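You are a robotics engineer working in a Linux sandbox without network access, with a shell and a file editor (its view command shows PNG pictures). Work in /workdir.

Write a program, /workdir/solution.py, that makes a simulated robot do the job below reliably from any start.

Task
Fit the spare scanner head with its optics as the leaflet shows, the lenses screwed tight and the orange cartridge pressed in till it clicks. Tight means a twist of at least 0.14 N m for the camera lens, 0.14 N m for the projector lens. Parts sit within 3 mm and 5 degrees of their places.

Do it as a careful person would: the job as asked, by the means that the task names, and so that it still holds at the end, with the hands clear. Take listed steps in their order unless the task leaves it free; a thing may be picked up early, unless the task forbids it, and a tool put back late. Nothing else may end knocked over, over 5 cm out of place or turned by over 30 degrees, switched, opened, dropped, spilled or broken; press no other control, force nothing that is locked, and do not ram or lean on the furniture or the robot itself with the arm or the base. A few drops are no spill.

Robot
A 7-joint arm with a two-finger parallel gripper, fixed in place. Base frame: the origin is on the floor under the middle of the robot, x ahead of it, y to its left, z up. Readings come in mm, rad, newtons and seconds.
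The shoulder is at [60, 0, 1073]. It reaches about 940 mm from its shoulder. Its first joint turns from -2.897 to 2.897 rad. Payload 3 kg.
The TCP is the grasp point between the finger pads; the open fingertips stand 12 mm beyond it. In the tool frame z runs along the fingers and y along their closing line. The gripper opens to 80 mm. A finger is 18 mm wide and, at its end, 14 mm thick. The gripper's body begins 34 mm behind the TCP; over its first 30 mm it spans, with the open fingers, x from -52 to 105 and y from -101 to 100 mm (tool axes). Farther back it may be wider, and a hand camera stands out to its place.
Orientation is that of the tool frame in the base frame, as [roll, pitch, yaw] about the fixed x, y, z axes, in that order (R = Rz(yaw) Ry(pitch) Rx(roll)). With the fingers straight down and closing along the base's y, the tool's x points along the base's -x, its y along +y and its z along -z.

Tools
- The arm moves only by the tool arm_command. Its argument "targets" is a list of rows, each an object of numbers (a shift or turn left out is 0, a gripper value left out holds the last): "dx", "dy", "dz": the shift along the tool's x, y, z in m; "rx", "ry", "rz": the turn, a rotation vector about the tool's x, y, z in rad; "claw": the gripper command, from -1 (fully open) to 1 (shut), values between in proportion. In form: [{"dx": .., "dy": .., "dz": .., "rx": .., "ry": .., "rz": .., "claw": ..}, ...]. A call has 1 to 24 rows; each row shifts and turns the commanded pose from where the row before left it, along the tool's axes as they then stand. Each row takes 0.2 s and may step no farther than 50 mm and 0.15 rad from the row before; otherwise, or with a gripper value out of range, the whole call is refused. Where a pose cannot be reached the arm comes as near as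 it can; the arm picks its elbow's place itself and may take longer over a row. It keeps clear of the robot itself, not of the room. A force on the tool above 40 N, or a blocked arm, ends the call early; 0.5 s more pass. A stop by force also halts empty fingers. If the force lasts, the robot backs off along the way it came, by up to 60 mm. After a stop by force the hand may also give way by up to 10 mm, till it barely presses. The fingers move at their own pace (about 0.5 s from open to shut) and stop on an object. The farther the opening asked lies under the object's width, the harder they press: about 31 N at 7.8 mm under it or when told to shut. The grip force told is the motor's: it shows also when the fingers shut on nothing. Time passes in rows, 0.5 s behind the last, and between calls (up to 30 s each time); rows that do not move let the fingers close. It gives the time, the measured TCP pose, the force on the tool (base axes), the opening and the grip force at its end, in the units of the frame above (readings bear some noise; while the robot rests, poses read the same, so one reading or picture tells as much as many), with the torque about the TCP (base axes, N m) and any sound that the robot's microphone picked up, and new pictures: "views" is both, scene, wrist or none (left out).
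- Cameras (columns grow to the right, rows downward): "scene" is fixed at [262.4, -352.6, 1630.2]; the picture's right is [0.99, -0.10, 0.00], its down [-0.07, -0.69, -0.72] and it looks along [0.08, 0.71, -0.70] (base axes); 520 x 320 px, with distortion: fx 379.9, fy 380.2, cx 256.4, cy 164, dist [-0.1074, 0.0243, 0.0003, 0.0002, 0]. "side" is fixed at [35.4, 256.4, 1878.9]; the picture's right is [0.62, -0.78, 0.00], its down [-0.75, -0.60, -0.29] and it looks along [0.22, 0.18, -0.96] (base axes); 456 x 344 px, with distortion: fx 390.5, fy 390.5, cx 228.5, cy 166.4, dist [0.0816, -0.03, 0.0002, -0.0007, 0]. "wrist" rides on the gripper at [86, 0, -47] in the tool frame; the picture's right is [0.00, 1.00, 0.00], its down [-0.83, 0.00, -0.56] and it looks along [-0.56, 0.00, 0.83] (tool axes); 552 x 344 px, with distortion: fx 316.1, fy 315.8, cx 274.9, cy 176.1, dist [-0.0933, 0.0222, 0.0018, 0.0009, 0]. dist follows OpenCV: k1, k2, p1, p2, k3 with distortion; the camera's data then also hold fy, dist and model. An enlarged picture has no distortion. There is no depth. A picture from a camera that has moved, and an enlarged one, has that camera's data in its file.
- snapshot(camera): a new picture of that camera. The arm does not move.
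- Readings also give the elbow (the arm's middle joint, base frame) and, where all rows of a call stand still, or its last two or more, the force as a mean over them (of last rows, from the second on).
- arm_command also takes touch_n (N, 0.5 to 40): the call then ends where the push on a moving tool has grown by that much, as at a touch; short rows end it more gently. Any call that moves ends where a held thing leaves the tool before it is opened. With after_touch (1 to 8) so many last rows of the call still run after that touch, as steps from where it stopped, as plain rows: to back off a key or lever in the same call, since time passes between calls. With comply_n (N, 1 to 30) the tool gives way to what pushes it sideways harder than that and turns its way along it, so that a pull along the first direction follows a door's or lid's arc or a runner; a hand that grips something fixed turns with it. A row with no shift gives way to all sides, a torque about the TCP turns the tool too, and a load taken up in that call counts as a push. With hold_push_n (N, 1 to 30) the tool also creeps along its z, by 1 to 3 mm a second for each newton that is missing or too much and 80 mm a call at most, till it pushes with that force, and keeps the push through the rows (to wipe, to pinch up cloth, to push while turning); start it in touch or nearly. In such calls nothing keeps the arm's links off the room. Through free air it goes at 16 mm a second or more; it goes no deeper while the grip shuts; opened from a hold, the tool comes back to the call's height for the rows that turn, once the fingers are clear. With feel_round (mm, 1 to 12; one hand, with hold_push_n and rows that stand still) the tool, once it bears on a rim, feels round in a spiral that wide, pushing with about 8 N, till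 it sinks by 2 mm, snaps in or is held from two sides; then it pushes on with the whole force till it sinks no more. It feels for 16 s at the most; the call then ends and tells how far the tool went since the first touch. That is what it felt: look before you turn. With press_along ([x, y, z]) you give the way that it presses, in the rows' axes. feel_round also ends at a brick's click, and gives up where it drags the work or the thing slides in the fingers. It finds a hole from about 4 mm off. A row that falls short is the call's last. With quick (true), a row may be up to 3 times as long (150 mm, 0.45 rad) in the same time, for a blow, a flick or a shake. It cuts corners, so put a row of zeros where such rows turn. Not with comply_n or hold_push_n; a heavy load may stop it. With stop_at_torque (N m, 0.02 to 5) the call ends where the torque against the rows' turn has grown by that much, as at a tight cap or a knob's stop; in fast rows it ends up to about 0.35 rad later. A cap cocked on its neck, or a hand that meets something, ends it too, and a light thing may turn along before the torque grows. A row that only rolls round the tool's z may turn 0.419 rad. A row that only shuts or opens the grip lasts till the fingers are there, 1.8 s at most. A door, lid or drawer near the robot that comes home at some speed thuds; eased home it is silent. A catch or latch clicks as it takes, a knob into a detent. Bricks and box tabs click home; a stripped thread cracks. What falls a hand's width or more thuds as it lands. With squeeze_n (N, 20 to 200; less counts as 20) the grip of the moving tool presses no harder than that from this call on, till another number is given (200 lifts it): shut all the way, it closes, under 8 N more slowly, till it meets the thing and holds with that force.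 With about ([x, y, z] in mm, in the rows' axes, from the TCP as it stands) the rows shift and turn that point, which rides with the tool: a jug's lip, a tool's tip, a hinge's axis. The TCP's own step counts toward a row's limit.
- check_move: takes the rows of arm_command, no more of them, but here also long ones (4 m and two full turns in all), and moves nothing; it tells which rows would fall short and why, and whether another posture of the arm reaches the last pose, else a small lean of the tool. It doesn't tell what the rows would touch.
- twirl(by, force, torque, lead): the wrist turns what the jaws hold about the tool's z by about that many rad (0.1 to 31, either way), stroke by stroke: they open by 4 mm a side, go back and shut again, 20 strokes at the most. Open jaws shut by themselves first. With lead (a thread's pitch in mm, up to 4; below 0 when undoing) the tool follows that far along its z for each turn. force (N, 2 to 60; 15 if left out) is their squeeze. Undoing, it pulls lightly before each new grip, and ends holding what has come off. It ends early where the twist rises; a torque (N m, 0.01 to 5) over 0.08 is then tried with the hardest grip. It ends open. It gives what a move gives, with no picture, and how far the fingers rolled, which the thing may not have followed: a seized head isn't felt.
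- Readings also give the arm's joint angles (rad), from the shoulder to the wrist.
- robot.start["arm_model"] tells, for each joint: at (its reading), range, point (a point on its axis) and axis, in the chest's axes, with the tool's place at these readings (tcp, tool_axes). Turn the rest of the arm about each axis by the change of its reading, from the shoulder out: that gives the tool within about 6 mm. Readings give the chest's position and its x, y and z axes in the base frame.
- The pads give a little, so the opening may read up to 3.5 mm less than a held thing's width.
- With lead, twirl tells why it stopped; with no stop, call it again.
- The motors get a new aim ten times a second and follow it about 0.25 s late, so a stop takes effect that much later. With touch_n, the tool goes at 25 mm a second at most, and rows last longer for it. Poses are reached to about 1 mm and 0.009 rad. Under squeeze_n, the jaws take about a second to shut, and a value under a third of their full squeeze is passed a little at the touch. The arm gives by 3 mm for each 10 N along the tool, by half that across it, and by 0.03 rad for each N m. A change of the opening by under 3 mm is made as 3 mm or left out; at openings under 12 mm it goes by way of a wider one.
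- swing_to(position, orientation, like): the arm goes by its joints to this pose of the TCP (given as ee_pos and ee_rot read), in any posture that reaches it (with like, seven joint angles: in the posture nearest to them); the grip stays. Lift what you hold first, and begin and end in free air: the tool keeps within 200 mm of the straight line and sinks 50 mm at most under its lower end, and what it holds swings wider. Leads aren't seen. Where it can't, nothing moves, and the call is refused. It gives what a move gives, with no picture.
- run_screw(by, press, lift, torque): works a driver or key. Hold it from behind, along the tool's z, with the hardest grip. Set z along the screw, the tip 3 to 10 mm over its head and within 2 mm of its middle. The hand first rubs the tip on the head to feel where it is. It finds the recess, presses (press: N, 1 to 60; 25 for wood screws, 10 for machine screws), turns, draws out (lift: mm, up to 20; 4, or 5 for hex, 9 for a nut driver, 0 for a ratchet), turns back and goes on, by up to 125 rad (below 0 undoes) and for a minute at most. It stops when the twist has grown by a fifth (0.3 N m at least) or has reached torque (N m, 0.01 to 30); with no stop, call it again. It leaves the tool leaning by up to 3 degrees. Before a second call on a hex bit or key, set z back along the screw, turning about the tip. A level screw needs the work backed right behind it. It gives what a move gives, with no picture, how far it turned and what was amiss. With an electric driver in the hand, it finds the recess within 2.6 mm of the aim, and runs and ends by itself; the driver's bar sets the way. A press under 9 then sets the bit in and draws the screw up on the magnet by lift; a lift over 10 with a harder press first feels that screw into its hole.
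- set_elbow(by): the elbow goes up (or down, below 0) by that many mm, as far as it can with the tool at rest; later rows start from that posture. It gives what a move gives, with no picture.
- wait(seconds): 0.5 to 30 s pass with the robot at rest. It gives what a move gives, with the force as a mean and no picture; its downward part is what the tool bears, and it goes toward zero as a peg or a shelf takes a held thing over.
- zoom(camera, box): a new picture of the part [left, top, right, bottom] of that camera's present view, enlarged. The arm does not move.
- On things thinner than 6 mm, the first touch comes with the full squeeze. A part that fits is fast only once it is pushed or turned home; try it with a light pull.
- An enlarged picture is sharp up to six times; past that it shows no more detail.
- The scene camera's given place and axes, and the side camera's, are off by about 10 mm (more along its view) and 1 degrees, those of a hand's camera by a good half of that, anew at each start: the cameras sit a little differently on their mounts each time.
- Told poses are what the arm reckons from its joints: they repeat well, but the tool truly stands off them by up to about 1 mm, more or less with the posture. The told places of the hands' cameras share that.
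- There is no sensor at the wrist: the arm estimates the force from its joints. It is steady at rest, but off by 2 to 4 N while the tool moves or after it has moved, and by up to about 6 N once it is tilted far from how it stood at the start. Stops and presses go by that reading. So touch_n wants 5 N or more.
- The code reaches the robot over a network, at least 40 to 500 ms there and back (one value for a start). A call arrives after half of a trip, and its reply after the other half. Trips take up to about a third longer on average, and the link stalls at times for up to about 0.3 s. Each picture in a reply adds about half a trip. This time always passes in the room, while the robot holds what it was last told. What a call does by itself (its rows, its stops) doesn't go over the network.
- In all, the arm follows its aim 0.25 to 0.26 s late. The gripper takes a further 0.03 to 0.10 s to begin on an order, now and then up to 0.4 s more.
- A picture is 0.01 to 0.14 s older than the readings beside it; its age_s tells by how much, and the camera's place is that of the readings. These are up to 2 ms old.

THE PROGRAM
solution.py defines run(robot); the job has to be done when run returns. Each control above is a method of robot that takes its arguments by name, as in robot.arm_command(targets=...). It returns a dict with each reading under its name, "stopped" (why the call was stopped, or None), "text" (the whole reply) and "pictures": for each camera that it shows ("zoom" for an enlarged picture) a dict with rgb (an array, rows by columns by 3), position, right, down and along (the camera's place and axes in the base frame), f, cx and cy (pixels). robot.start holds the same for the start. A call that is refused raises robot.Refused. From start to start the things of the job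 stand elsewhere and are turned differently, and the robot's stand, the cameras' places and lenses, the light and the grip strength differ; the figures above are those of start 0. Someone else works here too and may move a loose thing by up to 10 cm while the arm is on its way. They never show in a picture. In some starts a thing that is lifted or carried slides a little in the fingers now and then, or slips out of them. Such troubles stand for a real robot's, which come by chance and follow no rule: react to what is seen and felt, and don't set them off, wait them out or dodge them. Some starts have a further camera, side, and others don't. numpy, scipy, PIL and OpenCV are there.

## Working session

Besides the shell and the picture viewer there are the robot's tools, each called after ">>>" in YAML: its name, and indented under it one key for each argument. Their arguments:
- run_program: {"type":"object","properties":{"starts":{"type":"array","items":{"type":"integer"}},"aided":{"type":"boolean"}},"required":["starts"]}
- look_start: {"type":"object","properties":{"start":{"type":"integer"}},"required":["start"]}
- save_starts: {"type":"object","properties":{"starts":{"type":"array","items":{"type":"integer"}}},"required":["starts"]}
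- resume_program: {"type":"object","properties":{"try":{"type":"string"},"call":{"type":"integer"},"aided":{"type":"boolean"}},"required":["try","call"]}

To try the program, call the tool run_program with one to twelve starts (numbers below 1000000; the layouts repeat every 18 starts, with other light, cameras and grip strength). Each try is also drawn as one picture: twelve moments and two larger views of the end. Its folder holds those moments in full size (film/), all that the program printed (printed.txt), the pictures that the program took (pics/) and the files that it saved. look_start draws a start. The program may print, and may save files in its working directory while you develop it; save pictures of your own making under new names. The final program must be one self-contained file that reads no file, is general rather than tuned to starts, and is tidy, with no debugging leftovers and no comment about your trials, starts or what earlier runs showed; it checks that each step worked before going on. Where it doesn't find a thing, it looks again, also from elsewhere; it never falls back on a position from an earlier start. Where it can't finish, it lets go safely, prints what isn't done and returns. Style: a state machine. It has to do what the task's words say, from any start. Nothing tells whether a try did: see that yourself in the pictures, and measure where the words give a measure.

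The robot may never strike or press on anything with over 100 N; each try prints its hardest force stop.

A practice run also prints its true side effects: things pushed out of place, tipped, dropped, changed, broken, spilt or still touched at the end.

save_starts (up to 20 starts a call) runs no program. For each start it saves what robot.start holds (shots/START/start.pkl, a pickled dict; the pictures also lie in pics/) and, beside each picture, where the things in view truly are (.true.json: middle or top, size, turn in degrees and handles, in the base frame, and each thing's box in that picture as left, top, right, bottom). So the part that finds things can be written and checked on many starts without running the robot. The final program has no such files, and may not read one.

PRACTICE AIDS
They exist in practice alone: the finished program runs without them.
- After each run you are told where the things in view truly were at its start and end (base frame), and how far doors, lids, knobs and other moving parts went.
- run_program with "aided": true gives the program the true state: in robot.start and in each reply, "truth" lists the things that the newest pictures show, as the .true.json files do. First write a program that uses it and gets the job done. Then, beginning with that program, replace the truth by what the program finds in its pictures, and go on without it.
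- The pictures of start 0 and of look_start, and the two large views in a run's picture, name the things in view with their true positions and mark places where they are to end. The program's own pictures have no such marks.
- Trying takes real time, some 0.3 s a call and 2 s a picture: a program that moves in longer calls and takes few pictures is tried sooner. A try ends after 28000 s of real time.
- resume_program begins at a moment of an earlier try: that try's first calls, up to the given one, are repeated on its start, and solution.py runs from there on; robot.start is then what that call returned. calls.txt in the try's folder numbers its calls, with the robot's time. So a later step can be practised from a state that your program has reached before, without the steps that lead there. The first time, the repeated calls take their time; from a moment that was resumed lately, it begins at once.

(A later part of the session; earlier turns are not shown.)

```bash
cd /workdir && cat src/b_vision.py src/dev.py build.sh plan_test.py off.py
```

```text
# ---------------------------------------------------------------- vision

class View:
    """A picture, balanced to the white of the room, and its camera's frame."""

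    def __init__(self, picture, camera, cover=()):
        self.camera = camera
        self.focal = np.array([picture["f"], picture.get("fy", picture["f"])])
        self.centre = np.array([picture["cx"], picture["cy"]])
        self.dist = np.array(picture.get("dist", np.zeros(5)), float)
        rgb = picture["rgb"].astype(np.float32) + 1
        pixels = rgb.reshape(-1, 3)[::7]
        grey = pixels[pixels.min(1) > 0.72 * pixels.max(1)]
        white = np.median(grey[grey[:, 1] >= np.percentile(grey[:, 1], 60)], axis=0)
        self.rgb = rgb / white
        self.free = np.zeros(rgb.shape[:2], np.uint8)
        self.free[2:-2, 2:-2] = 1
        for points in cover:
            cv2.fillConvexPoly(self.free, cv2.convexHull(self.project(points).astype(np.int32)), 0)

    @property
    def eye(self):
        return self.camera[:3, 3]

    def project(self, points):
        local = (points - self.eye) @ self.camera[:3, :3]
        flat = np.clip(local[..., :2] / np.maximum(local[..., 2:], 1), -2, 2)
        square = (flat * flat).sum(-1, keepdims=True)
        k1, k2, p1, p2, k3 = self.dist
        skew = np.array([p2, p1])
        gain = 1 + square * (k1 + square * (k2 + square * k3)) + 2 * (flat @ skew)[..., None]
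        return (flat * gain + square * skew) * self.focal + self.centre

    def on_plane(self, pixels, height):
        """Where the rays through these pixels meet a level plane."""
        flat = (np.reshape(pixels, (-1, 1, 2)) - self.centre) / self.focal
        flat = cv2.undistortPoints(flat, np.eye(3), self.dist)[:, 0]
        rays = np.c_[flat, np.ones(len(flat))] @ self.camera[:3, :3].T
        return self.eye + rays * ((height - self.eye[2]) / np.minimum(rays[:, 2:], -0.01))

    @cached_property
    def shades(self):
        """For each colour, an image that is high on things of that colour."""
        red, green, blue = cv2.split(self.rgb)
        light = (red + green + blue) / 3
        return {"blue": blue - (red + green) / 2, "yellow": (red + green) / 2 - blue,
                "orange": red - (green + blue) / 2, "bright": light, "dark": -light}

    @cached_property
    def slopes(self):
        smooth = {name: cv2.GaussianBlur(shade, (0, 0), 1.2) for name, shade in self.shades.items()}
        return {name: np.stack(np.gradient(shade)[::-1], -1) for name, shade in smooth.items()}

    @cached_property
    def masks(self):
        red, green, blue = cv2.split(cv2.GaussianBlur(self.rgb, (0, 0), 1))
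        warm = (blue < 0.55 * red) & (red > 0.2)
        return {"blue": (blue > 1.5 * np.maximum(red, green)) & (blue > 0.3),
                "yellow": warm & (green > 0.68 * red), "orange": warm & (green <= 0.68 * red),
                "green": (green > 1.15 * red) & (blue > 1.05 * red) & (green > 0.95 * blue),
                "bright": green > 0.45, "dark": green < 0.45}

    def read(self, image, pixels):
        """The image at the nearest pixels."""
        columns, rows = np.moveaxis(np.rint(pixels).astype(int), -1, 0)
        return image[np.clip(rows, 0, len(image) - 1), np.clip(columns, 0, image.shape[1] - 1)]

    def edges(self, colour, pixels, normals, span):
        """Along each normal: how far off the colour ends, and how sharply."""
        steps = np.arange(-span - 2, span + 2.1, 0.5)
        spots = pixels[:, None] + steps[:, None] * normals[:, None]
        values = map_coordinates(self.shades[colour], [spots[..., 1], spots[..., 0]],
                                 order=1, mode="nearest")
        fall = -2 * gaussian_filter1d(values, 1.4, axis=1, order=1)
        peak = (fall[:, 1:-1] >= fall[:, :-2]) & (fall[:, 1:-1] > fall[:, 2:])
        best = (peak * fall[:, 1:-1] * np.exp(-(steps[1:-1] / span) ** 2)).argmax(1)
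        rows = np.arange(len(pixels))
        before, top, after = (fall[rows, best + k] for k in range(3))
        shift = np.clip((after - before) / (2 * (2 * top - before - after) + 1e-9), -1, 1)
        return steps[best + 1] + shift / 2, top * peak[rows, best]


ANGLES = np.linspace(0, 2 * np.pi, 40, endpoint=False)
CIRCLE = np.stack([np.cos(ANGLES), np.sin(ANGLES), 0 * ANGLES], 1)
TANGENTS = np.cross([0, 0, 1], CIRCLE)
FAINTEST_EDGE = 0.025


def round_outline(piece, eye):
    """Points and tangents on the silhouette of a Round, and its two end circles."""
    low = CIRCLE * piece.low_radius + [0, piece.offset, piece.low]
    high = CIRCLE * piece.high_radius + [0, piece.offset, piece.high]
    if piece.low == piece.high:
        return high, TANGENTS, high
    facing = (np.cross(TANGENTS, high - low) * (eye - low)).sum(1)
    front = (facing > 0) != piece.hole
    on_low, on_high = front != (eye[2] < piece.low), front != (eye[2] > piece.high)
    points, tangents = [low[on_low], high[on_high]], [TANGENTS[on_low], TANGENTS[on_high]]
    if not piece.hole:
        count = int(abs(piece.high - piece.low) / 3)
        for k in np.flatnonzero(front != np.roll(front, 1)):
            share = facing[k] / (facing[k] - facing[k - 1])
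            start, end = (ring[k] + share * (ring[k - 1] - ring[k]) for ring in (low, high))
            points.append(np.linspace(start, end, count + 2)[1:-1])
            tangents.append(np.tile((end - start) / norm(end - start), (count, 1)))
    return np.vstack(points), np.vstack(tangents), np.vstack([low, high])


def outline(view, part):
    """The part's outline in this view: its own points, their pixels and outward normals."""
    eye = apply(inv(part.place), view.eye)
    pieces = [round_outline(piece, eye) for piece in part.kind.outline]
    hulls = [cv2.convexHull(view.project(apply(part.place, ends)).astype(np.float32))
             for _, _, ends in pieces]
    found = []
    for piece, (points, tangents, _), hull in zip(part.kind.outline, pieces, hulls):
        pixels = view.project(apply(part.place, points))
        along = view.project(apply(part.place, points + 0.1 * tangents)) - pixels
        normals = along[:, ::-1] * [1, -1] / (norm(along, axis=1, keepdims=True) + 1e-9)
        outward = ((pixels - hull.mean((0, 1))) * normals).sum(1) > 0
        normals[outward == piece.hole] *= -1
        shown = np.ones(len(points), bool)
        if part.kind in (CARTRIDGE, CAMERA) and not piece.hole:
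            other = hulls[hull is hulls[0]]
            shown = np.array([cv2.pointPolygonTest(other, tuple(p), True) < -1 for p in pixels])
        elif part.kind.colour == "yellow" and not piece.hole:
            shown = np.abs(points[:, 0]) > 14
        found.append((points[shown], pixels[shown], normals[shown]))
    return [np.vstack(column) for column in zip(*found)]


def best_shift(view, colour, pixels, normals, reach):
    """The shift in the picture at which an outline lies best on edges, and its score."""
    shifts = np.array(list(product(range(-reach, reach + 1), repeat=2)))
    spots = pixels + shifts[:, None]
    fall = -(view.read(view.slopes[colour], spots) * normals).sum(-1) * view.read(view.free, spots)
    scores = np.tanh(fall / (2 * FAINTEST_EDGE)).mean(1)
    return shifts[scores.argmax()], scores.max()


def slid(view, part, reach):
    """The part moved on its level to where its outline matches best within reach pixels."""
    _, pixels, normals = outline(view, part)
    shift, score = best_shift(view, part.kind.colour, pixels, normals, reach)
    place = part.place.copy()
    place[:3, 3] = view.on_plane(view.project(part.middle) + shift, part.middle[2])[0]
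    return Part(part.kind, place, score)


def sightings(view, part, span):
    """The edges found near the outline: the part's points, the edge pixels, their normals."""
    points, pixels, normals = outline(view, part)
    offsets, strength = view.edges(part.kind.colour, pixels, normals, span)
    good = (strength > FAINTEST_EDGE) & (view.read(view.free, pixels) > 0)
    return points[good], (pixels + offsets[:, None] * normals)[good], normals[good]


def fitted(view, part, freedom):
    """The part laid on the edges; freedom is the spread allowed to its shift and its turn."""
    spread = np.diag(np.array(freedom, float))
    if part.kind is not GUARD:
        spread[3:, 3:] -= np.outer(part.axis, part.axis) @ spread[3:, 3:]
    change = np.zeros(7)        # the seventh value swells the outline, as blur does

    def moved(values):
        return Part(part.kind, nudged(part.place, spread @ values[:6]))

    def misses(values):
        pixels = view.project(apply(moved(values).place, points))
        return ((pixels - found) * normals).sum(1) + 0.4 * values[6]

    for span in (5, 3, 2):
        points, found, normals = sightings(view, moved(change), span)
        for _ in range(3):
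            miss = misses(change)
            slope = np.stack([misses(change + step) - miss for step in np.eye(7) * 1e-3], 1) * 1e3
            weighted = slope.T / (1 + (miss / (0.3 * span)) ** 2)
            change -= np.linalg.solve(weighted @ slope + np.eye(7), weighted @ miss + change)
    result = moved(change)
    pixels = outline(view, result)[1]
    tolerance = 0.7 + 0.4 * view.focal[0] / norm(result.middle - view.eye)
    in_view = max(view.read(view.free, pixels).sum(), 0.5 * len(pixels))
    result.support = (np.abs(misses(change)) < tolerance).sum() / in_view
    return result


ON_TABLE = (20, 20, 0, 0, 0, 0.3)


def candidates(view, kind, allowed, floor=0., on_side=False):
    """Things of this kind in the view, the clearest first, at places that allowed() accepts."""
    height, width = view.free.shape
    grid = np.array(list(product(range(6, width, 12), range(6, height, 12))))
    reach = 31 if kind in (HOOD, GUARD_RING, MOUNT, CAMERA) else 9
    near = cv2.dilate(view.masks[kind.colour] * view.free, np.ones((reach, reach), np.uint8))
    grid = grid[view.read(near, grid) > 0]
    if not len(grid):
        return []
    level = np.mean([piece.high for piece in kind.outline]) + kind.height / 2
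    spots = view.on_plane(grid, floor + (kind.radius if on_side else level))
    guesses = []
    for x, y, _ in spots[allowed(spots)]:
        shapes = ([lying(kind, x, y, yaw) for yaw in np.arange(12) * np.pi / 6] if on_side
                  else [standing(kind, x, y, floor)])
        guesses += [slid(view, shape, 7) for shape in shapes]
    tried, found = [], []
    for guess in sorted(guesses, key=lambda part: -part.support):
        if guess.support > 0.3 and not any(
                norm(guess.middle - other.middle) < 10 and guess.axis @ other.axis > 0.5
                for other in tried):
            tried.append(guess)
            found.append(fitted(view, slid(view, guess, 3), ON_TABLE))
    return distinct([part for part in found if part.support > 0.65 and has_its_colour(view, part)])


def has_its_colour(view, part):
    def on_circle(image, radius, height):
        return view.read(image, view.project(apply(part.place, CIRCLE * radius + [0, 0, height])))

    light = view.shades["bright"]
    if part.kind is PROJECTOR:
        glass, barrel = on_circle(light, 10, 25), on_circle(light, 20, 20)
        return (np.percentile(glass, 80) < 0.7 * np.percentile(barrel, 20)
                and abs(np.median(on_circle(view.shades["blue"], 10, 25)) - 0.07) < 0.14)
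    radius, height = {HOOD: (25, 14), CAMERA: (18, 15), GUARD_RING: (27, -4),
                      MOUNT: (15, 0)}.get(part.kind, (5, 0))
    return on_circle(view.masks[part.kind.colour], radius, height).mean() > 0.6


def distinct(parts):
    """The best supported of those parts that claim the same place."""
    kept = []
    for part in sorted(parts, key=lambda part: -part.support):
        if all(norm((part.middle - other.middle)[:2]) > 0.7 * (part.kind.radius + other.kind.radius)
               for other in kept):
            kept.append(part)
    return kept


def row_of_three(rings):
    """The middle and the heading of three rings in a row at the mounts' pitch, or None."""
    for first, last in combinations([ring.middle for ring in rings], 2):
        middle = (first + last) / 2
        if (abs(norm(last - first) / (2 * MOUNT_PITCH) - 1) < 0.08
                and any(norm(ring.middle - middle) < 6 for ring in rings)):
            return middle, heading(last - first)
    return None


def green_blocks(view):
    """Middle and long-axis heading of each green patch that has the size of the head."""
    mask = cv2.morphologyEx(view.masks["green"].astype(np.uint8), cv2.MORPH_OPEN, np.ones((3, 3)))
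    for contour in cv2.findContours(mask, cv2.RETR_EXTERNAL, cv2.CHAIN_APPROX_NONE)[0]:
        points = view.on_plane(contour, USUAL_TABLE_HEIGHT + 35)[:, :2].astype(np.float32)
        middle, (length, width), angle = cv2.minAreaRect(points)
        if length < width:
            length, width, angle = width, length, angle + 90
        if 250 < length < 450 and 70 < width < 190 and 300 < norm(middle) < 900:
            yield abs(length - 335), np.array(middle), np.radians(angle)


def distance_to(solids, points):
    return np.min([solid.distance(points) for solid in solids], axis=0)


def in_sight(view, points, solids):
    """Which of the points no solid hides from the camera."""
    rays = np.linspace(points, np.broadcast_to(view.eye, np.shape(points)), 30)
    return distance_to(solids, rays).min(0) > 2


def parts_in(view, kinds, fixtures):
    """The loose parts of these kinds that the view shows on the table."""
    def open_table(points):
        return (np.abs(points[:, :2]) < TABLE_HALF).all(1) & in_sight(view, points, fixtures)

    found = []
    for kind in kinds:
        if kind is GUARD:
            row = row_of_three(candidates(view, GUARD_RING, open_table))
            if row:
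                guard = standing(GUARD, *row[0][:2], yaw=row[1] % np.pi - np.pi / 2)
                found.append(fitted(view, guard, ON_TABLE))
        else:
            found += candidates(view, kind, open_table)
            if kind is CARTRIDGE:
                found += candidates(view, kind, open_table, on_side=True)
    return distinct([part for part in found if part.support > 0.65 and open_table(part.middle[None])[0]])


# ================================================================ development harness
import pickle, time, traceback
np.set_printoptions(precision=2, suppress=True, linewidth=200)
LOG = []
TRACE = open('trace.txt', 'w', buffering=1)
def trace(*a): print(*a, file=TRACE)
class Proxy:
    def __init__(s, robot):
        s.robot = robot; s.start = robot.start; s.Refused = robot.Refused; s.n = 0; s.job = None
    def __getattr__(s, name):
        def call(**kw):
            s.n += 1
            r = getattr(s.robot, name)(**kw)
            j = s.job
            if name == 'check_move':
                trace(f'  #{s.n} check', r['text'][:260].replace('\n', ' | ')); return r
            if 'ee_pos' in r:
                T = inv(j.arm.bench) @ frame(r['ee_pos'], Rotation.from_euler('xyz', r['ee_rot']).as_rotvec())
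                p = tool_pose(T, j.arm.aim[3])
                extra = [l for l in r['text'].split('\n') if l.startswith(('heard', 'the tool went'))]
                opts = {k: v for k, v in kw.items() if k != 'targets'}
                trace(f"  #{s.n} t{r['t']:.0f} n{len(kw.get('targets', []))} [{p[0]:.1f} {p[1]:.1f} {p[2]:.1f} | {p[3]:.3f} {p[4]:.3f} {p[5]:.3f}] F{r['ft_force']} Tz{r['ft_torque'][2]} w{r['width']} q7 {r['joint angles'][6]:.2f}", opts or '', (r['stopped'] or '')[11:75], extra or '')
            if r.get('pictures'):
                tr = [(t['name'], apply(inv(j.arm.bench), t['centre']).round(1), t['tilt'] if 'tilt' in t else None) for t in r.get('truth', [])]
                LOG.append(dict(n=s.n, state=getattr(j, 'state_name', ''), reply={k: v for k, v in r.items()}, bench=j.arm.bench.copy(), mount=j.arm.mount.copy(), yaw=j.arm.aim[3], held=j.held and (j.held.kind.name, j.held.place.copy()), step=len(j.bench.fitted), target=j.target and (j.target.kind.name, j.target.place.copy()), loose=[(q.kind.name, q.place.copy()) for q in j.bench.loose]))
                if getattr(j, 'target', None) is not None and tr:
                    near = min(tr, key=lambda t: norm(t[1] - (j.target.middle if not j.held else apply(T, j.held.middle))))
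                    trace('      truth', *near, '' if not j.held else f'in tool {apply(inv(T), near[1])}')
            return r
        return call
def dev_run(robot, main):
    t0 = time.time(); c0 = time.process_time()
    proxy = Proxy(robot)
    try:
        main(proxy)
    except Exception:
        traceback.print_exc()
    finally:
        pickle.dump(LOG, open('log.pkl', 'wb'))
        print('real', round(time.time() - t0), 'cpu', round(time.process_time() - c0), time.strftime('%H:%M:%S', time.gmtime(t0)))

def wrap_state(name):
    f = getattr(Job, name)
    def g(self):
        self.state_name = name
        trace(f'== {name} step {len(self.bench.fitted)} cpu {time.process_time():.0f}')
        try:
            r = f(self)
        except Exception as e:
            trace('   !!', repr(e)); raise
        if name == 'survey': trace('   loose', [(q.kind.name[:4], *q.middle[:2].round().astype(int).tolist()) for q in self.bench.loose])
        if name == 'sight' and self.target: trace('   target', self.target.kind.name, self.target.middle, self.target.axis, round(float(self.target.support), 2), self.grasp)
        if name == 'take': trace('   held', self.held.middle, self.held.axis)
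        if name == 'bring': trace('   goal', self.goal)
        return r
    g.__name__ = name
    setattr(Job, name, g)
for _n in 'find_head calibrate survey choose sight take set_down bring insert screw release press inspect recover give_up park'.split(): wrap_state(_n)
def run(robot):
    def main(proxy):
        proxy.job = Job(proxy); proxy.job.run()
    dev_run(robot, main)
#!/bin/bash
cd /workdir; cat src/a_base.py src/b_vision.py src/c_arm.py src/d_plan.py src/e_job.py > final.py
if [ "$1" = final ]; then cp final.py solution.py; else cat final.py src/dev.py > solution.py; fi
python3 -m py_compile solution.py && wc -l solution.py
from off import *
from tr import truth
HEAD={0:(378,400),2:(520,470),6:(590,470),8:(520,470),9:(484,470),10:(555,435)}
class FakeRobot:
    Refused=KeyError
    def __init__(s,st): s.start=st
    def check_move(s,targets): return {'text':'ok'}
NAME={'blue filter':FILTER,'lens hood':HOOD,'yellow lens guard':GUARD,'camera lens':CAMERA,'projector lens':PROJECTOR,'drying cartridge':CARTRIDGE}
for i in map(int,sys.argv[1:]):
    st=pickle.load(open(f'shots/{i}/start.pkl','rb')); T=truth(i); h=[t for t in T if 'head' in t['name']]
    m,a=(h[0]['centre'][:2],np.radians(h[0]['yaw']+90)) if h else (HEAD[i],np.pi/4)
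    arm=Arm(FakeRobot(st)); arm.shift_bench(frame((*m,740),(0,0,a))); b=Bench(arm)
    for t in T:
        if t['name'] in NAME:
            k=NAME[t['name']]; c=apply(inv(arm.bench),t['centre']); y=np.radians(t['yaw'])-a
            b.loose.append(lying(k,c[0],c[1],y+np.pi) if k is CARTRIDGE else standing(k,c[0],c[1],yaw=y-np.pi/2))
    out=[]; t0=time.time(); arm.aim=np.array(PARK_POSE,float)
    for kind,y in STEPS:
        part=sorted([p for p in b.loose if p.kind is kind],key=lambda p:norm(p.middle-arm.shoulder))[0]
        for _ in range(3):
            g=None
            for g in b.grasps(part):
                w=b.way_to(g.backed(HOVER),g.opening)
                if w is not None: break
            if g is None or w is None: out.append(f'{kind.name[:4]}{part.middle[:2].round()} NONE'); break
            room=b.clearance([g.pose],g.opening,but=part)
            if g.purpose!='fit' or room<6 or abs(g.pose[3])>1.8: out.append(f'{kind.name[:4]}{part.middle[:2].round()} {g.purpose} {g.pose[3:]} room {room:.0f}')
            b.loose.remove(part); arm.aim=g.pose+40*UP
            if g.purpose=='fit': break
            held=centred(part.seen_from(inv(tool_frame(g.pose))),g)
            for pose,part in b.rests(held,g):
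                if b.way_to(pose+30*UP,g.width,held) is not None: break
            else: out.append('NO REST'); break
            out.append(f'  -> {pose}'); b.loose.append(part); arm.aim=pose+50*UP
        b.fitted.append(standing(kind,0,y,kind.seat)); arm.aim=np.array([0,y,200,0,0,0.])
    print(i,round(time.time()-t0),'s',*out,sep='\n   ' )
import sys,pickle,time,glob
for f in ('a_base','b_vision','c_arm','d_plan','e_job'): exec(open(f'/workdir/src/{f}.py').read())
np.set_printoptions(precision=2,suppress=True,linewidth=200)
def load(run): return pickle.load(open(glob.glob(f'/workdir/runs/{run}*/log.pkl')[0] if not run[-1].isdigit() or '_' not in run else f'/workdir/runs/{run}/log.pkl','rb'))
def tool_of(e):
    r=e['reply']; return inv(e['bench'])@frame(r['ee_pos'],Rotation.from_euler('xyz',r['ee_rot']).as_rotvec())
def view_of(e):
    r=e['reply']; T=tool_of(e)
    cover=[apply(T,f*[1.15,1,1.1]) for f in fingers(r['width']-2)]
    return View(r['pictures']['wrist'],T@e['mount'],cover)
def draw(e,parts=(),s=2,free=False,label=True):
    view=view_of(e); rgb=e['reply']['pictures']['wrist']['rgb'].copy()
    if free: rgb[(view.free==0)&(cv2.dilate(view.free,np.ones((3,3)))>0)]=(0,255,255)
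    im=cv2.resize(rgb,None,fx=s,fy=s,interpolation=cv2.INTER_CUBIC)
    for p in parts:
        for q in outline(view,p)[1]: cv2.circle(im,tuple(((q+.5)*s-.5).round().astype(int).tolist()),1,(255,0,0),-1)
        if label: cv2.putText(im,f'{p.kind.name[:4]} {p.support:.2f}',tuple((view.project(p.middle)*s+[10,-20]).astype(int).tolist()),0,.5,(0,255,0),1)
    cv2.putText(im,f"{e['n']} {e['state']}",(4,14),0,.5,(255,255,0),1)
    return im
def sheet(ims,cols=2,scale=1,out='v/a.png'):
    ims=list(ims)
    while len(ims)%cols: ims.append(ims[0]*0)
    im=np.vstack([np.hstack(ims[k:k+cols]) for k in range(0,len(ims),cols)]); cv2.imwrite('/workdir/'+out,cv2.resize(im,None,fx=scale,fy=scale,interpolation=cv2.INTER_AREA)[...,::-1])
KINDS={k.name:k for k in (FILTER,CAMERA,PROJECTOR,GUARD,HOOD,CARTRIDGE)}
```

```bash
cd /workdir && ./build.sh && python3 plan_test.py 0 3 4 7 8 9 12
```

```text
1181 solution.py
0
   4
   s
   filt[ 82. 478.] shift [-0.  -0.2  0. ] room 18
     -> [  0.   360.    23.55  -0.3   -0.2    0.  ]
   guar[-115.  -84.] shift [0.19 0.   0.  ] room 23
     -> [-120.  200.   27.   -0.    0.    0.]
   hood[  53. -250.] shift [ 1.5 -0.2  0. ] room 10
     -> [   0.   -240.     27.55    1.5    -0.2     0.  ]
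   cart[-110. -283.] shift [0.28 0.   0.  ] room 10
     -> [ -90.   -280.     16.99    1.5     0.      0.  ]
   cart[ -91. -294.] stand [-1.64 -0.38  0.  ] room 11
     -> [ -90.   -280.     34.26   -1.5     1.04    0.  ]
3
   3
   s
   filt[128. 272.] shift [2.4 0.7 0. ] room 5
     -> [  0.   320.    24.98   2.1    0.7    0.  ]
   cart[  97. -285.] shift [-1.13  0.3  -0.15] room 4
     -> [   0.   -320.     23.78   -1.2     0.3    -0.15]
   cart[   6. -333.] stand [-1.2  -0.38  0.  ] room 11
     -> [   0.   -320.     34.26   -1.5     1.04    0.  ]
4
   3
   s
   guar[-103.   -3.] shift [0.03 0.   0.  ] room 14
     -> [-120.  200.   27.   -0.    0.    0.]
   cart[ -75. -214.] shift [-0.26 -0.3  -0.15] room 11
     -> [ -60.   -240.     23.78   -1.2    -0.3    -0.15]
   cart[ -64. -227.] stand [ 1.94 -0.38  0.  ] room 11
     -> [ -60.   -240.     34.26    3.      1.04    0.  ]
7
   4
   s
   filt[ 82. 264.] shift [-0.75 -0.35  0.  ] room 9
     -> [-120.    200.     24.36   -0.9    -0.35    0.  ]
   guar[-94.  40.] shift [0.03 0.   0.  ] room 12
     -> [-120.  240.   27.   -0.    0.    0.]
   cart[-172.   22.] shift [1.57 0.   0.  ] room 10
     -> [-150.     40.     16.99    2.4     0.      0.  ]
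   cart[-140.   31.] stand [-0.74 -0.38  0.  ] room 11
     -> [-150.     40.     34.26    1.8     1.04    0.  ]
8
   3
   s
   guar[-100.  -23.] shift [0.05 0.   0.  ] room 13
     -> [-120.  200.   27.   -0.    0.    0.]
   hood[  99. -379.] shift [-0.   -0.35  0.  ] room 22
     -> [   0.   -360.     28.36   -0.     -0.35    0.  ]
   cart[-167. -325.] stand [-0.31 -0.38  0.  ] room 10
     -> [-150.   -320.     34.49   -0.      1.04    0.  ]
9
   2
   s
   guar[-130.    8.] fit [1.66 0.   0.  ] room 5
   cart[-177. -257.] stand [ 1.26 -0.38  0.  ] room 10
     -> [-150.   -280.     34.49    1.2     1.04    0.  ]
12
   3
   s
   guar[-117.    0.] shift [0.03 0.   0.  ] room 23
     -> [-120.  200.   27.   -0.    0.    0.]
   hood[  54. -249.] shift [ 1.5 -0.2  0. ] room 10
     -> [   0.   -240.     27.55    1.5    -0.2     0.  ]
   cart[-180.   16.] stand [ 1.92 -0.38  0.  ] room 10
     -> [-150.      0.     34.49    1.8     1.04    0.  ]
```

>>> run_program:
  starts: [0,3,4,7]
  aided: true

```text
start 0: the program ran to its end; ended at 702 s after 478 calls; force stops 0; side effects: none; picture: runs/014_start0/film.png
truly, at the start (base frame, mm): blue filter middle [98.0, 796.0, 749.0], turned 40.0 degrees; lens hood middle [672.0, 114.0, 754.0], turned 137.0 degrees; blue filter middle [185.0, 694.0, 749.0], turned -174.0 degrees; lens hood middle [681.0, 220.0, 754.0], turned 163.0 degrees; blue filter middle [69.0, 646.0, 749.0], turned -105.0 degrees; lens hood middle [592.0, 261.0, 754.0], turned -145.0 degrees; yellow lens guard middle [356.0, 259.0, 752.0], turned -34.0 degrees; camera lens middle [134.0, 463.0, 765.0], turned 73.0 degrees; projector lens middle [208.0, 619.0, 765.0], turned -10.0 degrees; camera lens middle [93.0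, 568.0, 765.0], turned -152.0 degrees; drying cartridge middle [500.0, 122.0, 751.0], turned -119.0 degrees
truly, at the end (base frame, mm): blue filter middle [424.0, 353.0, 804.0], turned -19.0 degrees; lens hood middle [361.0, 417.0, 839.0], turned 138.0 degrees; blue filter middle [360.0, 417.0, 804.0], turned 169.0 degrees; lens hood middle [424.0, 354.0, 839.0], turned 163.0 degrees; blue filter middle [296.0, 480.0, 804.0], turned -105.0 degrees; lens hood middle [297.0, 481.0, 839.0], turned 160.0 degrees; yellow lens guard middle [360.0, 416.0, 807.0], turned -45.0 degrees; camera lens middle [297.0, 480.0, 820.0], turned 142.0 degrees; projector lens middle [360.0, 417.0, 820.0], turned 58.0 degrees; camera lens middle [424.0, 353.0, 820.0], turned -95.0 degrees; drying cartridge middle [470.0, 307.0, 814.0], turned -11.0 degrees; spare scanner head middle [378.0, 399.0, 773.0], turned -45.0 degrees; leaflet middle [480.0, 501.0, 958.0], turned -45.0 degrees
solution.py:378: RuntimeWarning: invalid value encountered in divide
  result.support = (np.abs(misses(change)) < tolerance).sum() / in_view
take: the fingers did not close on the filter
The head is fitted.
real 660 cpu 35 06:37:32

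start 3: the program ran to its end; ended at 755 s after 439 calls; force stops 0; side effects: none; picture: runs/014_start3/film.png
truly, at the start (base frame, mm): blue filter middle [678.0, 237.0, 749.0], turned -121.0 degrees; lens hood middle [471.0, -375.0, 754.0], turned -115.0 degrees; blue filter middle [516.0, 402.0, 749.0], turned 135.0 degrees; lens hood middle [445.0, -248.0, 754.0], turned 39.0 degrees; blue filter middle [553.0, 297.0, 749.0], turned 169.0 degrees; lens hood middle [567.0, -300.0, 754.0], turned 94.0 degrees; yellow lens guard middle [426.0, -21.0, 752.0], turned -81.0 degrees; camera lens middle [389.0, 325.0, 765.0], turned -132.0 degrees; projector lens middle [460.0, 196.0, 765.0], turned -118.0 degrees; camera lens middle [444.0, 420.0, 765.0], turned 132.0 degrees; drying cartridge middle [647.0, -320.0, 751.0], turned -65.0 degrees; spare scanner head middle [550.0, -35.0, 773.0], turned -90.0 degrees; leaflet middle [691.0, -35.0, 958.0], turned -90.0 degrees
truly, at the end (base frame, mm): blue filter middle [550.0, -100.0, 804.0], turned -122.0 degrees; lens hood middle [550.0, -11.0, 839.0], turned -115.0 degrees; blue filter middle [550.0, -10.0, 804.0], turned 135.0 degrees; lens hood middle [550.0, 80.0, 839.0], turned 39.0 degrees; blue filter middle [550.0, 80.0, 804.0], turned 169.0 degrees; lens hood middle [550.0, -100.0, 839.0], turned 59.0 degrees; yellow lens guard middle [550.0, -10.0, 807.0], turned -90.0 degrees; camera lens middle [550.0, 80.0, 820.0], turned -63.0 degrees; projector lens middle [550.0, -10.0, 820.0], turned -49.0 degrees; camera lens middle [550.0, -100.0, 820.0], turned -160.0 degrees; drying cartridge middle [550.0, -165.0, 814.0], turned 99.0 degrees; spare scanner head middle [550.0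, -35.0, 773.0], turned -90.0 degrees; leaflet middle [695.0, -35.0, 958.0], turned -90.0 degrees
solution.py:378: RuntimeWarning: invalid value encountered in divide
  result.support = (np.abs(misses(change)) < tolerance).sum() / in_view
take: the fingers did not close on the cartridge
The head is fitted.
real 648 cpu 24 06:37:32

start 4: the program ran to its end; ended at 896 s after 605 calls; force stops 0; side effects: none; picture: runs/014_start4/film.png
truly, at the start (base frame, mm): blue filter middle [96.0, 702.0, 749.0], turned -145.0 degrees; lens hood middle [553.0, 277.0, 754.0], turned 32.0 degrees; blue filter middle [93.0, 422.0, 749.0], turned -127.0 degrees; lens hood middle [639.0, 169.0, 754.0], turned 105.0 degrees; blue filter middle [112.0, 483.0, 749.0], turned -15.0 degrees; lens hood middle [511.0, 149.0, 754.0], turned -32.0 degrees; yellow lens guard middle [272.0, 360.0, 752.0], turned -43.0 degrees; camera lens middle [144.0, 546.0, 765.0], turned -164.0 degrees; projector lens middle [6.0, 741.0, 765.0], turned 114.0 degrees; camera lens middle [68.0, 623.0, 765.0], turned 74.0 degrees; drying cartridge middle [441.0, 231.0, 751.0], turned -150.0 degrees; spare scanner head middle [343.0, 435.0, 773.0], turned -45.0 degrees
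truly, at the end (base frame, mm): blue filter middle [389.0, 389.0, 804.0], turned 155.0 degrees; lens hood middle [325.0, 453.0, 839.0], turned -11.0 degrees; blue filter middle [261.0, 516.0, 804.0], turned -127.0 degrees; lens hood middle [389.0, 389.0, 839.0], turned 106.0 degrees; blue filter middle [325.0, 452.0, 804.0], turned -13.0 degrees; lens hood middle [262.0, 516.0, 839.0], turned -32.0 degrees; yellow lens guard middle [325.0, 453.0, 807.0], turned -45.0 degrees; camera lens middle [261.0, 516.0, 820.0], turned -79.0 degrees; projector lens middle [325.0, 452.0, 820.0], turned -177.0 degrees; camera lens middle [389.0, 389.0, 820.0], turned 5.0 degrees; drying cartridge middle [435.0, 343.0, 814.0], turned -166.0 degrees; spare scanner head middle [343.0, 435.0, 773.0], turned -45.0 degrees; leaflet middle [444.0, 537.0, 958.0], turned -45.0 degrees
solution.py:378: RuntimeWarning: invalid value encountered in divide
  result.support = (np.abs(misses(change)) < tolerance).sum() / in_view
The head is fitted.
real 798 cpu 38 06:37:32

start 7: the program ran to its end; ended at 614 s after 432 calls; force stops 0; side effects: none; picture: runs/014_start7/film.png
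truly, at the start (base frame, mm): blue filter middle [244.0, 552.0, 749.0], turned 97.0 degrees; lens hood middle [683.0, 271.0, 754.0], turned -177.0 degrees; blue filter middle [285.0, 680.0, 749.0], turned 69.0 degrees; lens hood middle [460.0, 226.0, 754.0], turned -20.0 degrees; blue filter middle [71.0, 656.0, 749.0], turned -106.0 degrees; lens hood middle [533.0, 185.0, 754.0], turned 133.0 degrees; yellow lens guard middle [319.0, 397.0, 752.0], turned -43.0 degrees; camera lens middle [204.0, 627.0, 765.0], turned -154.0 degrees; projector lens middle [188.0, 767.0, 765.0], turned -97.0 degrees; camera lens middle [121.0, 598.0, 765.0], turned -104.0 degrees; drying cartridge middle [277.0, 329.0, 751.0], turned -45.0 degrees; leaflet middle [513.0, 534.0, 958.0], turned -45.0 degrees; spare scanner head middle [414.0, 435.0, 773.0], turned -45.0 degrees
truly, at the end (base frame, mm): blue filter middle [332.0, 516.0, 804.0], turned 148.0 degrees; lens hood middle [459.0, 389.0, 839.0], turned 157.0 degrees; blue filter middle [460.0, 389.0, 804.0], turned 103.0 degrees; lens hood middle [331.0, 515.0, 839.0], turned -11.0 degrees; blue filter middle [396.0, 452.0, 804.0], turned -105.0 degrees; lens hood middle [396.0, 453.0, 839.0], turned 132.0 degrees; yellow lens guard middle [396.0, 452.0, 807.0], turned -45.0 degrees; camera lens middle [459.0, 389.0, 820.0], turned -86.0 degrees; projector lens middle [396.0, 452.0, 820.0], turned -29.0 degrees; camera lens middle [332.0, 516.0, 820.0], turned -35.0 degrees; drying cartridge middle [505.0, 343.0, 814.0], turned -140.0 degrees; spare scanner head middle [413.0, 435.0, 773.0], turned -45.0 degrees; leaflet middle [515.0, 536.0, 958.0], turned -45.0 degrees
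solution.py:378: RuntimeWarning: invalid value encountered in divide
  result.support = (np.abs(misses(change)) < tolerance).sum() / in_view
The head is fitted.
real 580 cpu 29 06:37:32
```

```bash
cd /workdir && grep -n -B14 -A12 '!!' runs/014_start0/trace.txt | cut -c1-220; echo ------; grep -n -B14 -A6 '!!' runs/014_start3/trace.txt | cut -c1-220
```

```text
101-  #70 t98 n1 [0.2 25.0 170.9 | -0.001 0.000 -0.001] F[1.2, 1.1, -0.1] Tz-0.21 w35.2 q7 0.27 {'views': 'wrist'}  
102-      truth projector lens [ 35.3 275.3  25. ] 0 
103-== choose step 2 cpu 12
104-  #71 check every row is in reach
105-  #72 t101 n11 [64.2 478.2 170.9 | -0.006 -0.199 0.006] F[2.6, 0.5, 0.4] Tz-0.15 w41.0 q7 1.05   
106-  #73 t102 n2 [64.5 478.8 117.1 | 0.003 -0.205 -0.002] F[1.7, -0.7, 2.1] Tz-0.17 w41.0 q7 1.07   
107-== sight step 2 cpu 12
108-  #74 t103 n1 [64.4 478.3 116.7 | 0.003 -0.205 -0.002] F[1.3, -0.2, 2.1] Tz-0.03 w41.0 q7 1.07 {'views': 'wrist'}  
109-      truth blue filter [ 83.1 478.1   9. ] 0 
110-   target filter [ 83.22 478.35   9.  ] [0. 0. 1.] 1.0 Grasp(pose=array([ 83.22, 478.35,  23.55,  -0.  ,  -0.2 ,   0.  ]), width=25, purpose='shift')
111-== take step 2 cpu 12
112-  #75 t105 n2 [76.5 479.2 57.5 | 0.003 -0.201 0.002] F[2.0, 0.2, 1.5] Tz-0.28 w41.0 q7 1.05   
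113-  #76 t107 n7 [83.5 478.7 22.9 | 0.003 -0.201 0.002] F[3.0, -0.6, 2.1] Tz-0.11 w41.0 q7 1.04 {'touch_n': 10}  
114-  #77 t108 n1 [83.7 478.7 23.2 | 0.003 -0.201 0.002] F[2.9, -0.4, 2.3] Tz-0.22 w0.0 q7 1.04   
115:   !! Setback('the fingers did not close on the filter')
116-== recover step 2 cpu 12
117-  #78 t109 n1 [83.7 478.7 23.1 | 0.003 -0.201 0.002] F[3.1, -0.3, 2.1] Tz-0.22 w40.6 q7 1.04   
118-  #79 t110 n3 [83.5 478.1 82.6 | 0.003 -0.201 0.004] F[0.8, -0.6, 0.7] Tz-0.37 w40.6 q7 1.03   
119-== survey step 2 cpu 12
120-  #80 check every row is in reach
121-  #81 t112 n5 [83.9 477.1 270.6 | 0.003 -0.199 0.002] F[1.7, 0.6, 1.2] Tz0.02 w40.6 q7 0.95   
122-  #82 t117 n18 [-107.0 -298.6 266.9 | -0.004 0.147 -0.006] F[1.6, 0.7, 1.4] Tz-0.18 w40.6 q7 -0.48   
123-  #83 t118 n1 [-107.7 -299.8 266.7 | -0.004 0.147 -0.006] F[2.2, 1.5, 1.5] Tz-0.08 w40.6 q7 -0.48 {'views': 'wrist'}  
124-      truth blue filter [148.2 497.8   9. ] 0 
125-  #84 check every row is in reach
126-  #85 t122 n1 [-107.9 -299.3 268.8 | -0.004 0.149 -0.006] F[2.5, 0.6, 0.9] Tz-0.3 w40.6 q7 -0.48   
127-  #86 t124 n7 [-106.0 0.5 268.8 | -0.004 0.147 -0.004] F[1.0, -0.7, 0.3] Tz-0.16 w40.6 q7 0.02   
------
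515-== choose step 10 cpu 20
516-  #359 check every row is in reach
517-  #360 t626 n1 [-19.9 -63.9 205.6 | -0.002 -0.009 0.004] F[0.9, 0.9, -0.6] Tz-0.08 w39.5 q7 0.10   
518-  #361 t628 n9 [-19.4 -303.5 204.4 | -1.133 0.302 -0.154] F[-0.1, 1.1, -1.3] Tz-0.14 w39.5 q7 0.64   
519-  #362 t630 n3 [90.6 -303.1 205.4 | -1.132 0.302 -0.149] F[0.5, 0.9, -0.8] Tz-0.2 w39.5 q7 0.77   
520-  #363 t632 n3 [90.9 -302.4 110.7 | -1.130 0.300 -0.152] F[0.8, 0.9, -0.8] Tz-0.09 w39.5 q7 0.76   
521-== sight step 10 cpu 21
522-  #364 t633 n1 [90.8 -302.7 110.9 | -1.130 0.298 -0.152] F[0.7, 0.7, -0.6] Tz-0.09 w39.5 q7 0.76 {'views': 'wrist'}  
523-      truth drying cartridge [  97.7 -284.9   11.4] 85 
524-   target cartridge [  97.45 -284.62   11.  ] [-0.42  0.91  0.08] 1.0 Grasp(pose=array([  91.6 , -271.95,   21.41,   -1.14,    0.3 ,   -0.15]), width=24, purpose='shift')
525-== take step 10 cpu 21
526-  #365 t635 n2 [92.0 -283.1 53.6 | -1.130 0.300 -0.152] F[1.3, 1.2, -1.1] Tz0.12 w39.5 q7 0.79   
527-  #366 t637 n7 [92.0 -271.9 21.4 | -1.138 0.300 -0.152] F[-0.6, -0.1, 0.0] Tz-0.02 w39.5 q7 0.81 {'touch_n': 10}  
528-  #367 t639 n1 [91.9 -271.9 21.3 | -1.138 0.300 -0.152] F[-0.5, 0.1, -0.1] Tz-0.02 w0.0 q7 0.81   
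529:   !! Setback('the fingers did not close on the cartridge')
530-== recover step 10 cpu 21
531-  #368 t640 n1 [91.9 -271.9 21.3 | -1.138 0.300 -0.152] F[-0.4, 0.0, -0.1] Tz-0.01 w39.9 q7 0.81   
532-  #369 t642 n3 [92.1 -271.6 81.4 | -1.138 0.298 -0.152] F[-0.2, 1.4, -0.7] Tz-0.21 w39.9 q7 0.81   
533-== survey step 10 cpu 21
534-  #370 check every row is in reach
535-  #371 t644 n5 [92.0 -271.8 270.1 | -1.138 0.300 -0.152] F[0.7, 0.5, -0.5] Tz-0.04 w39.9 q7 0.81   
```

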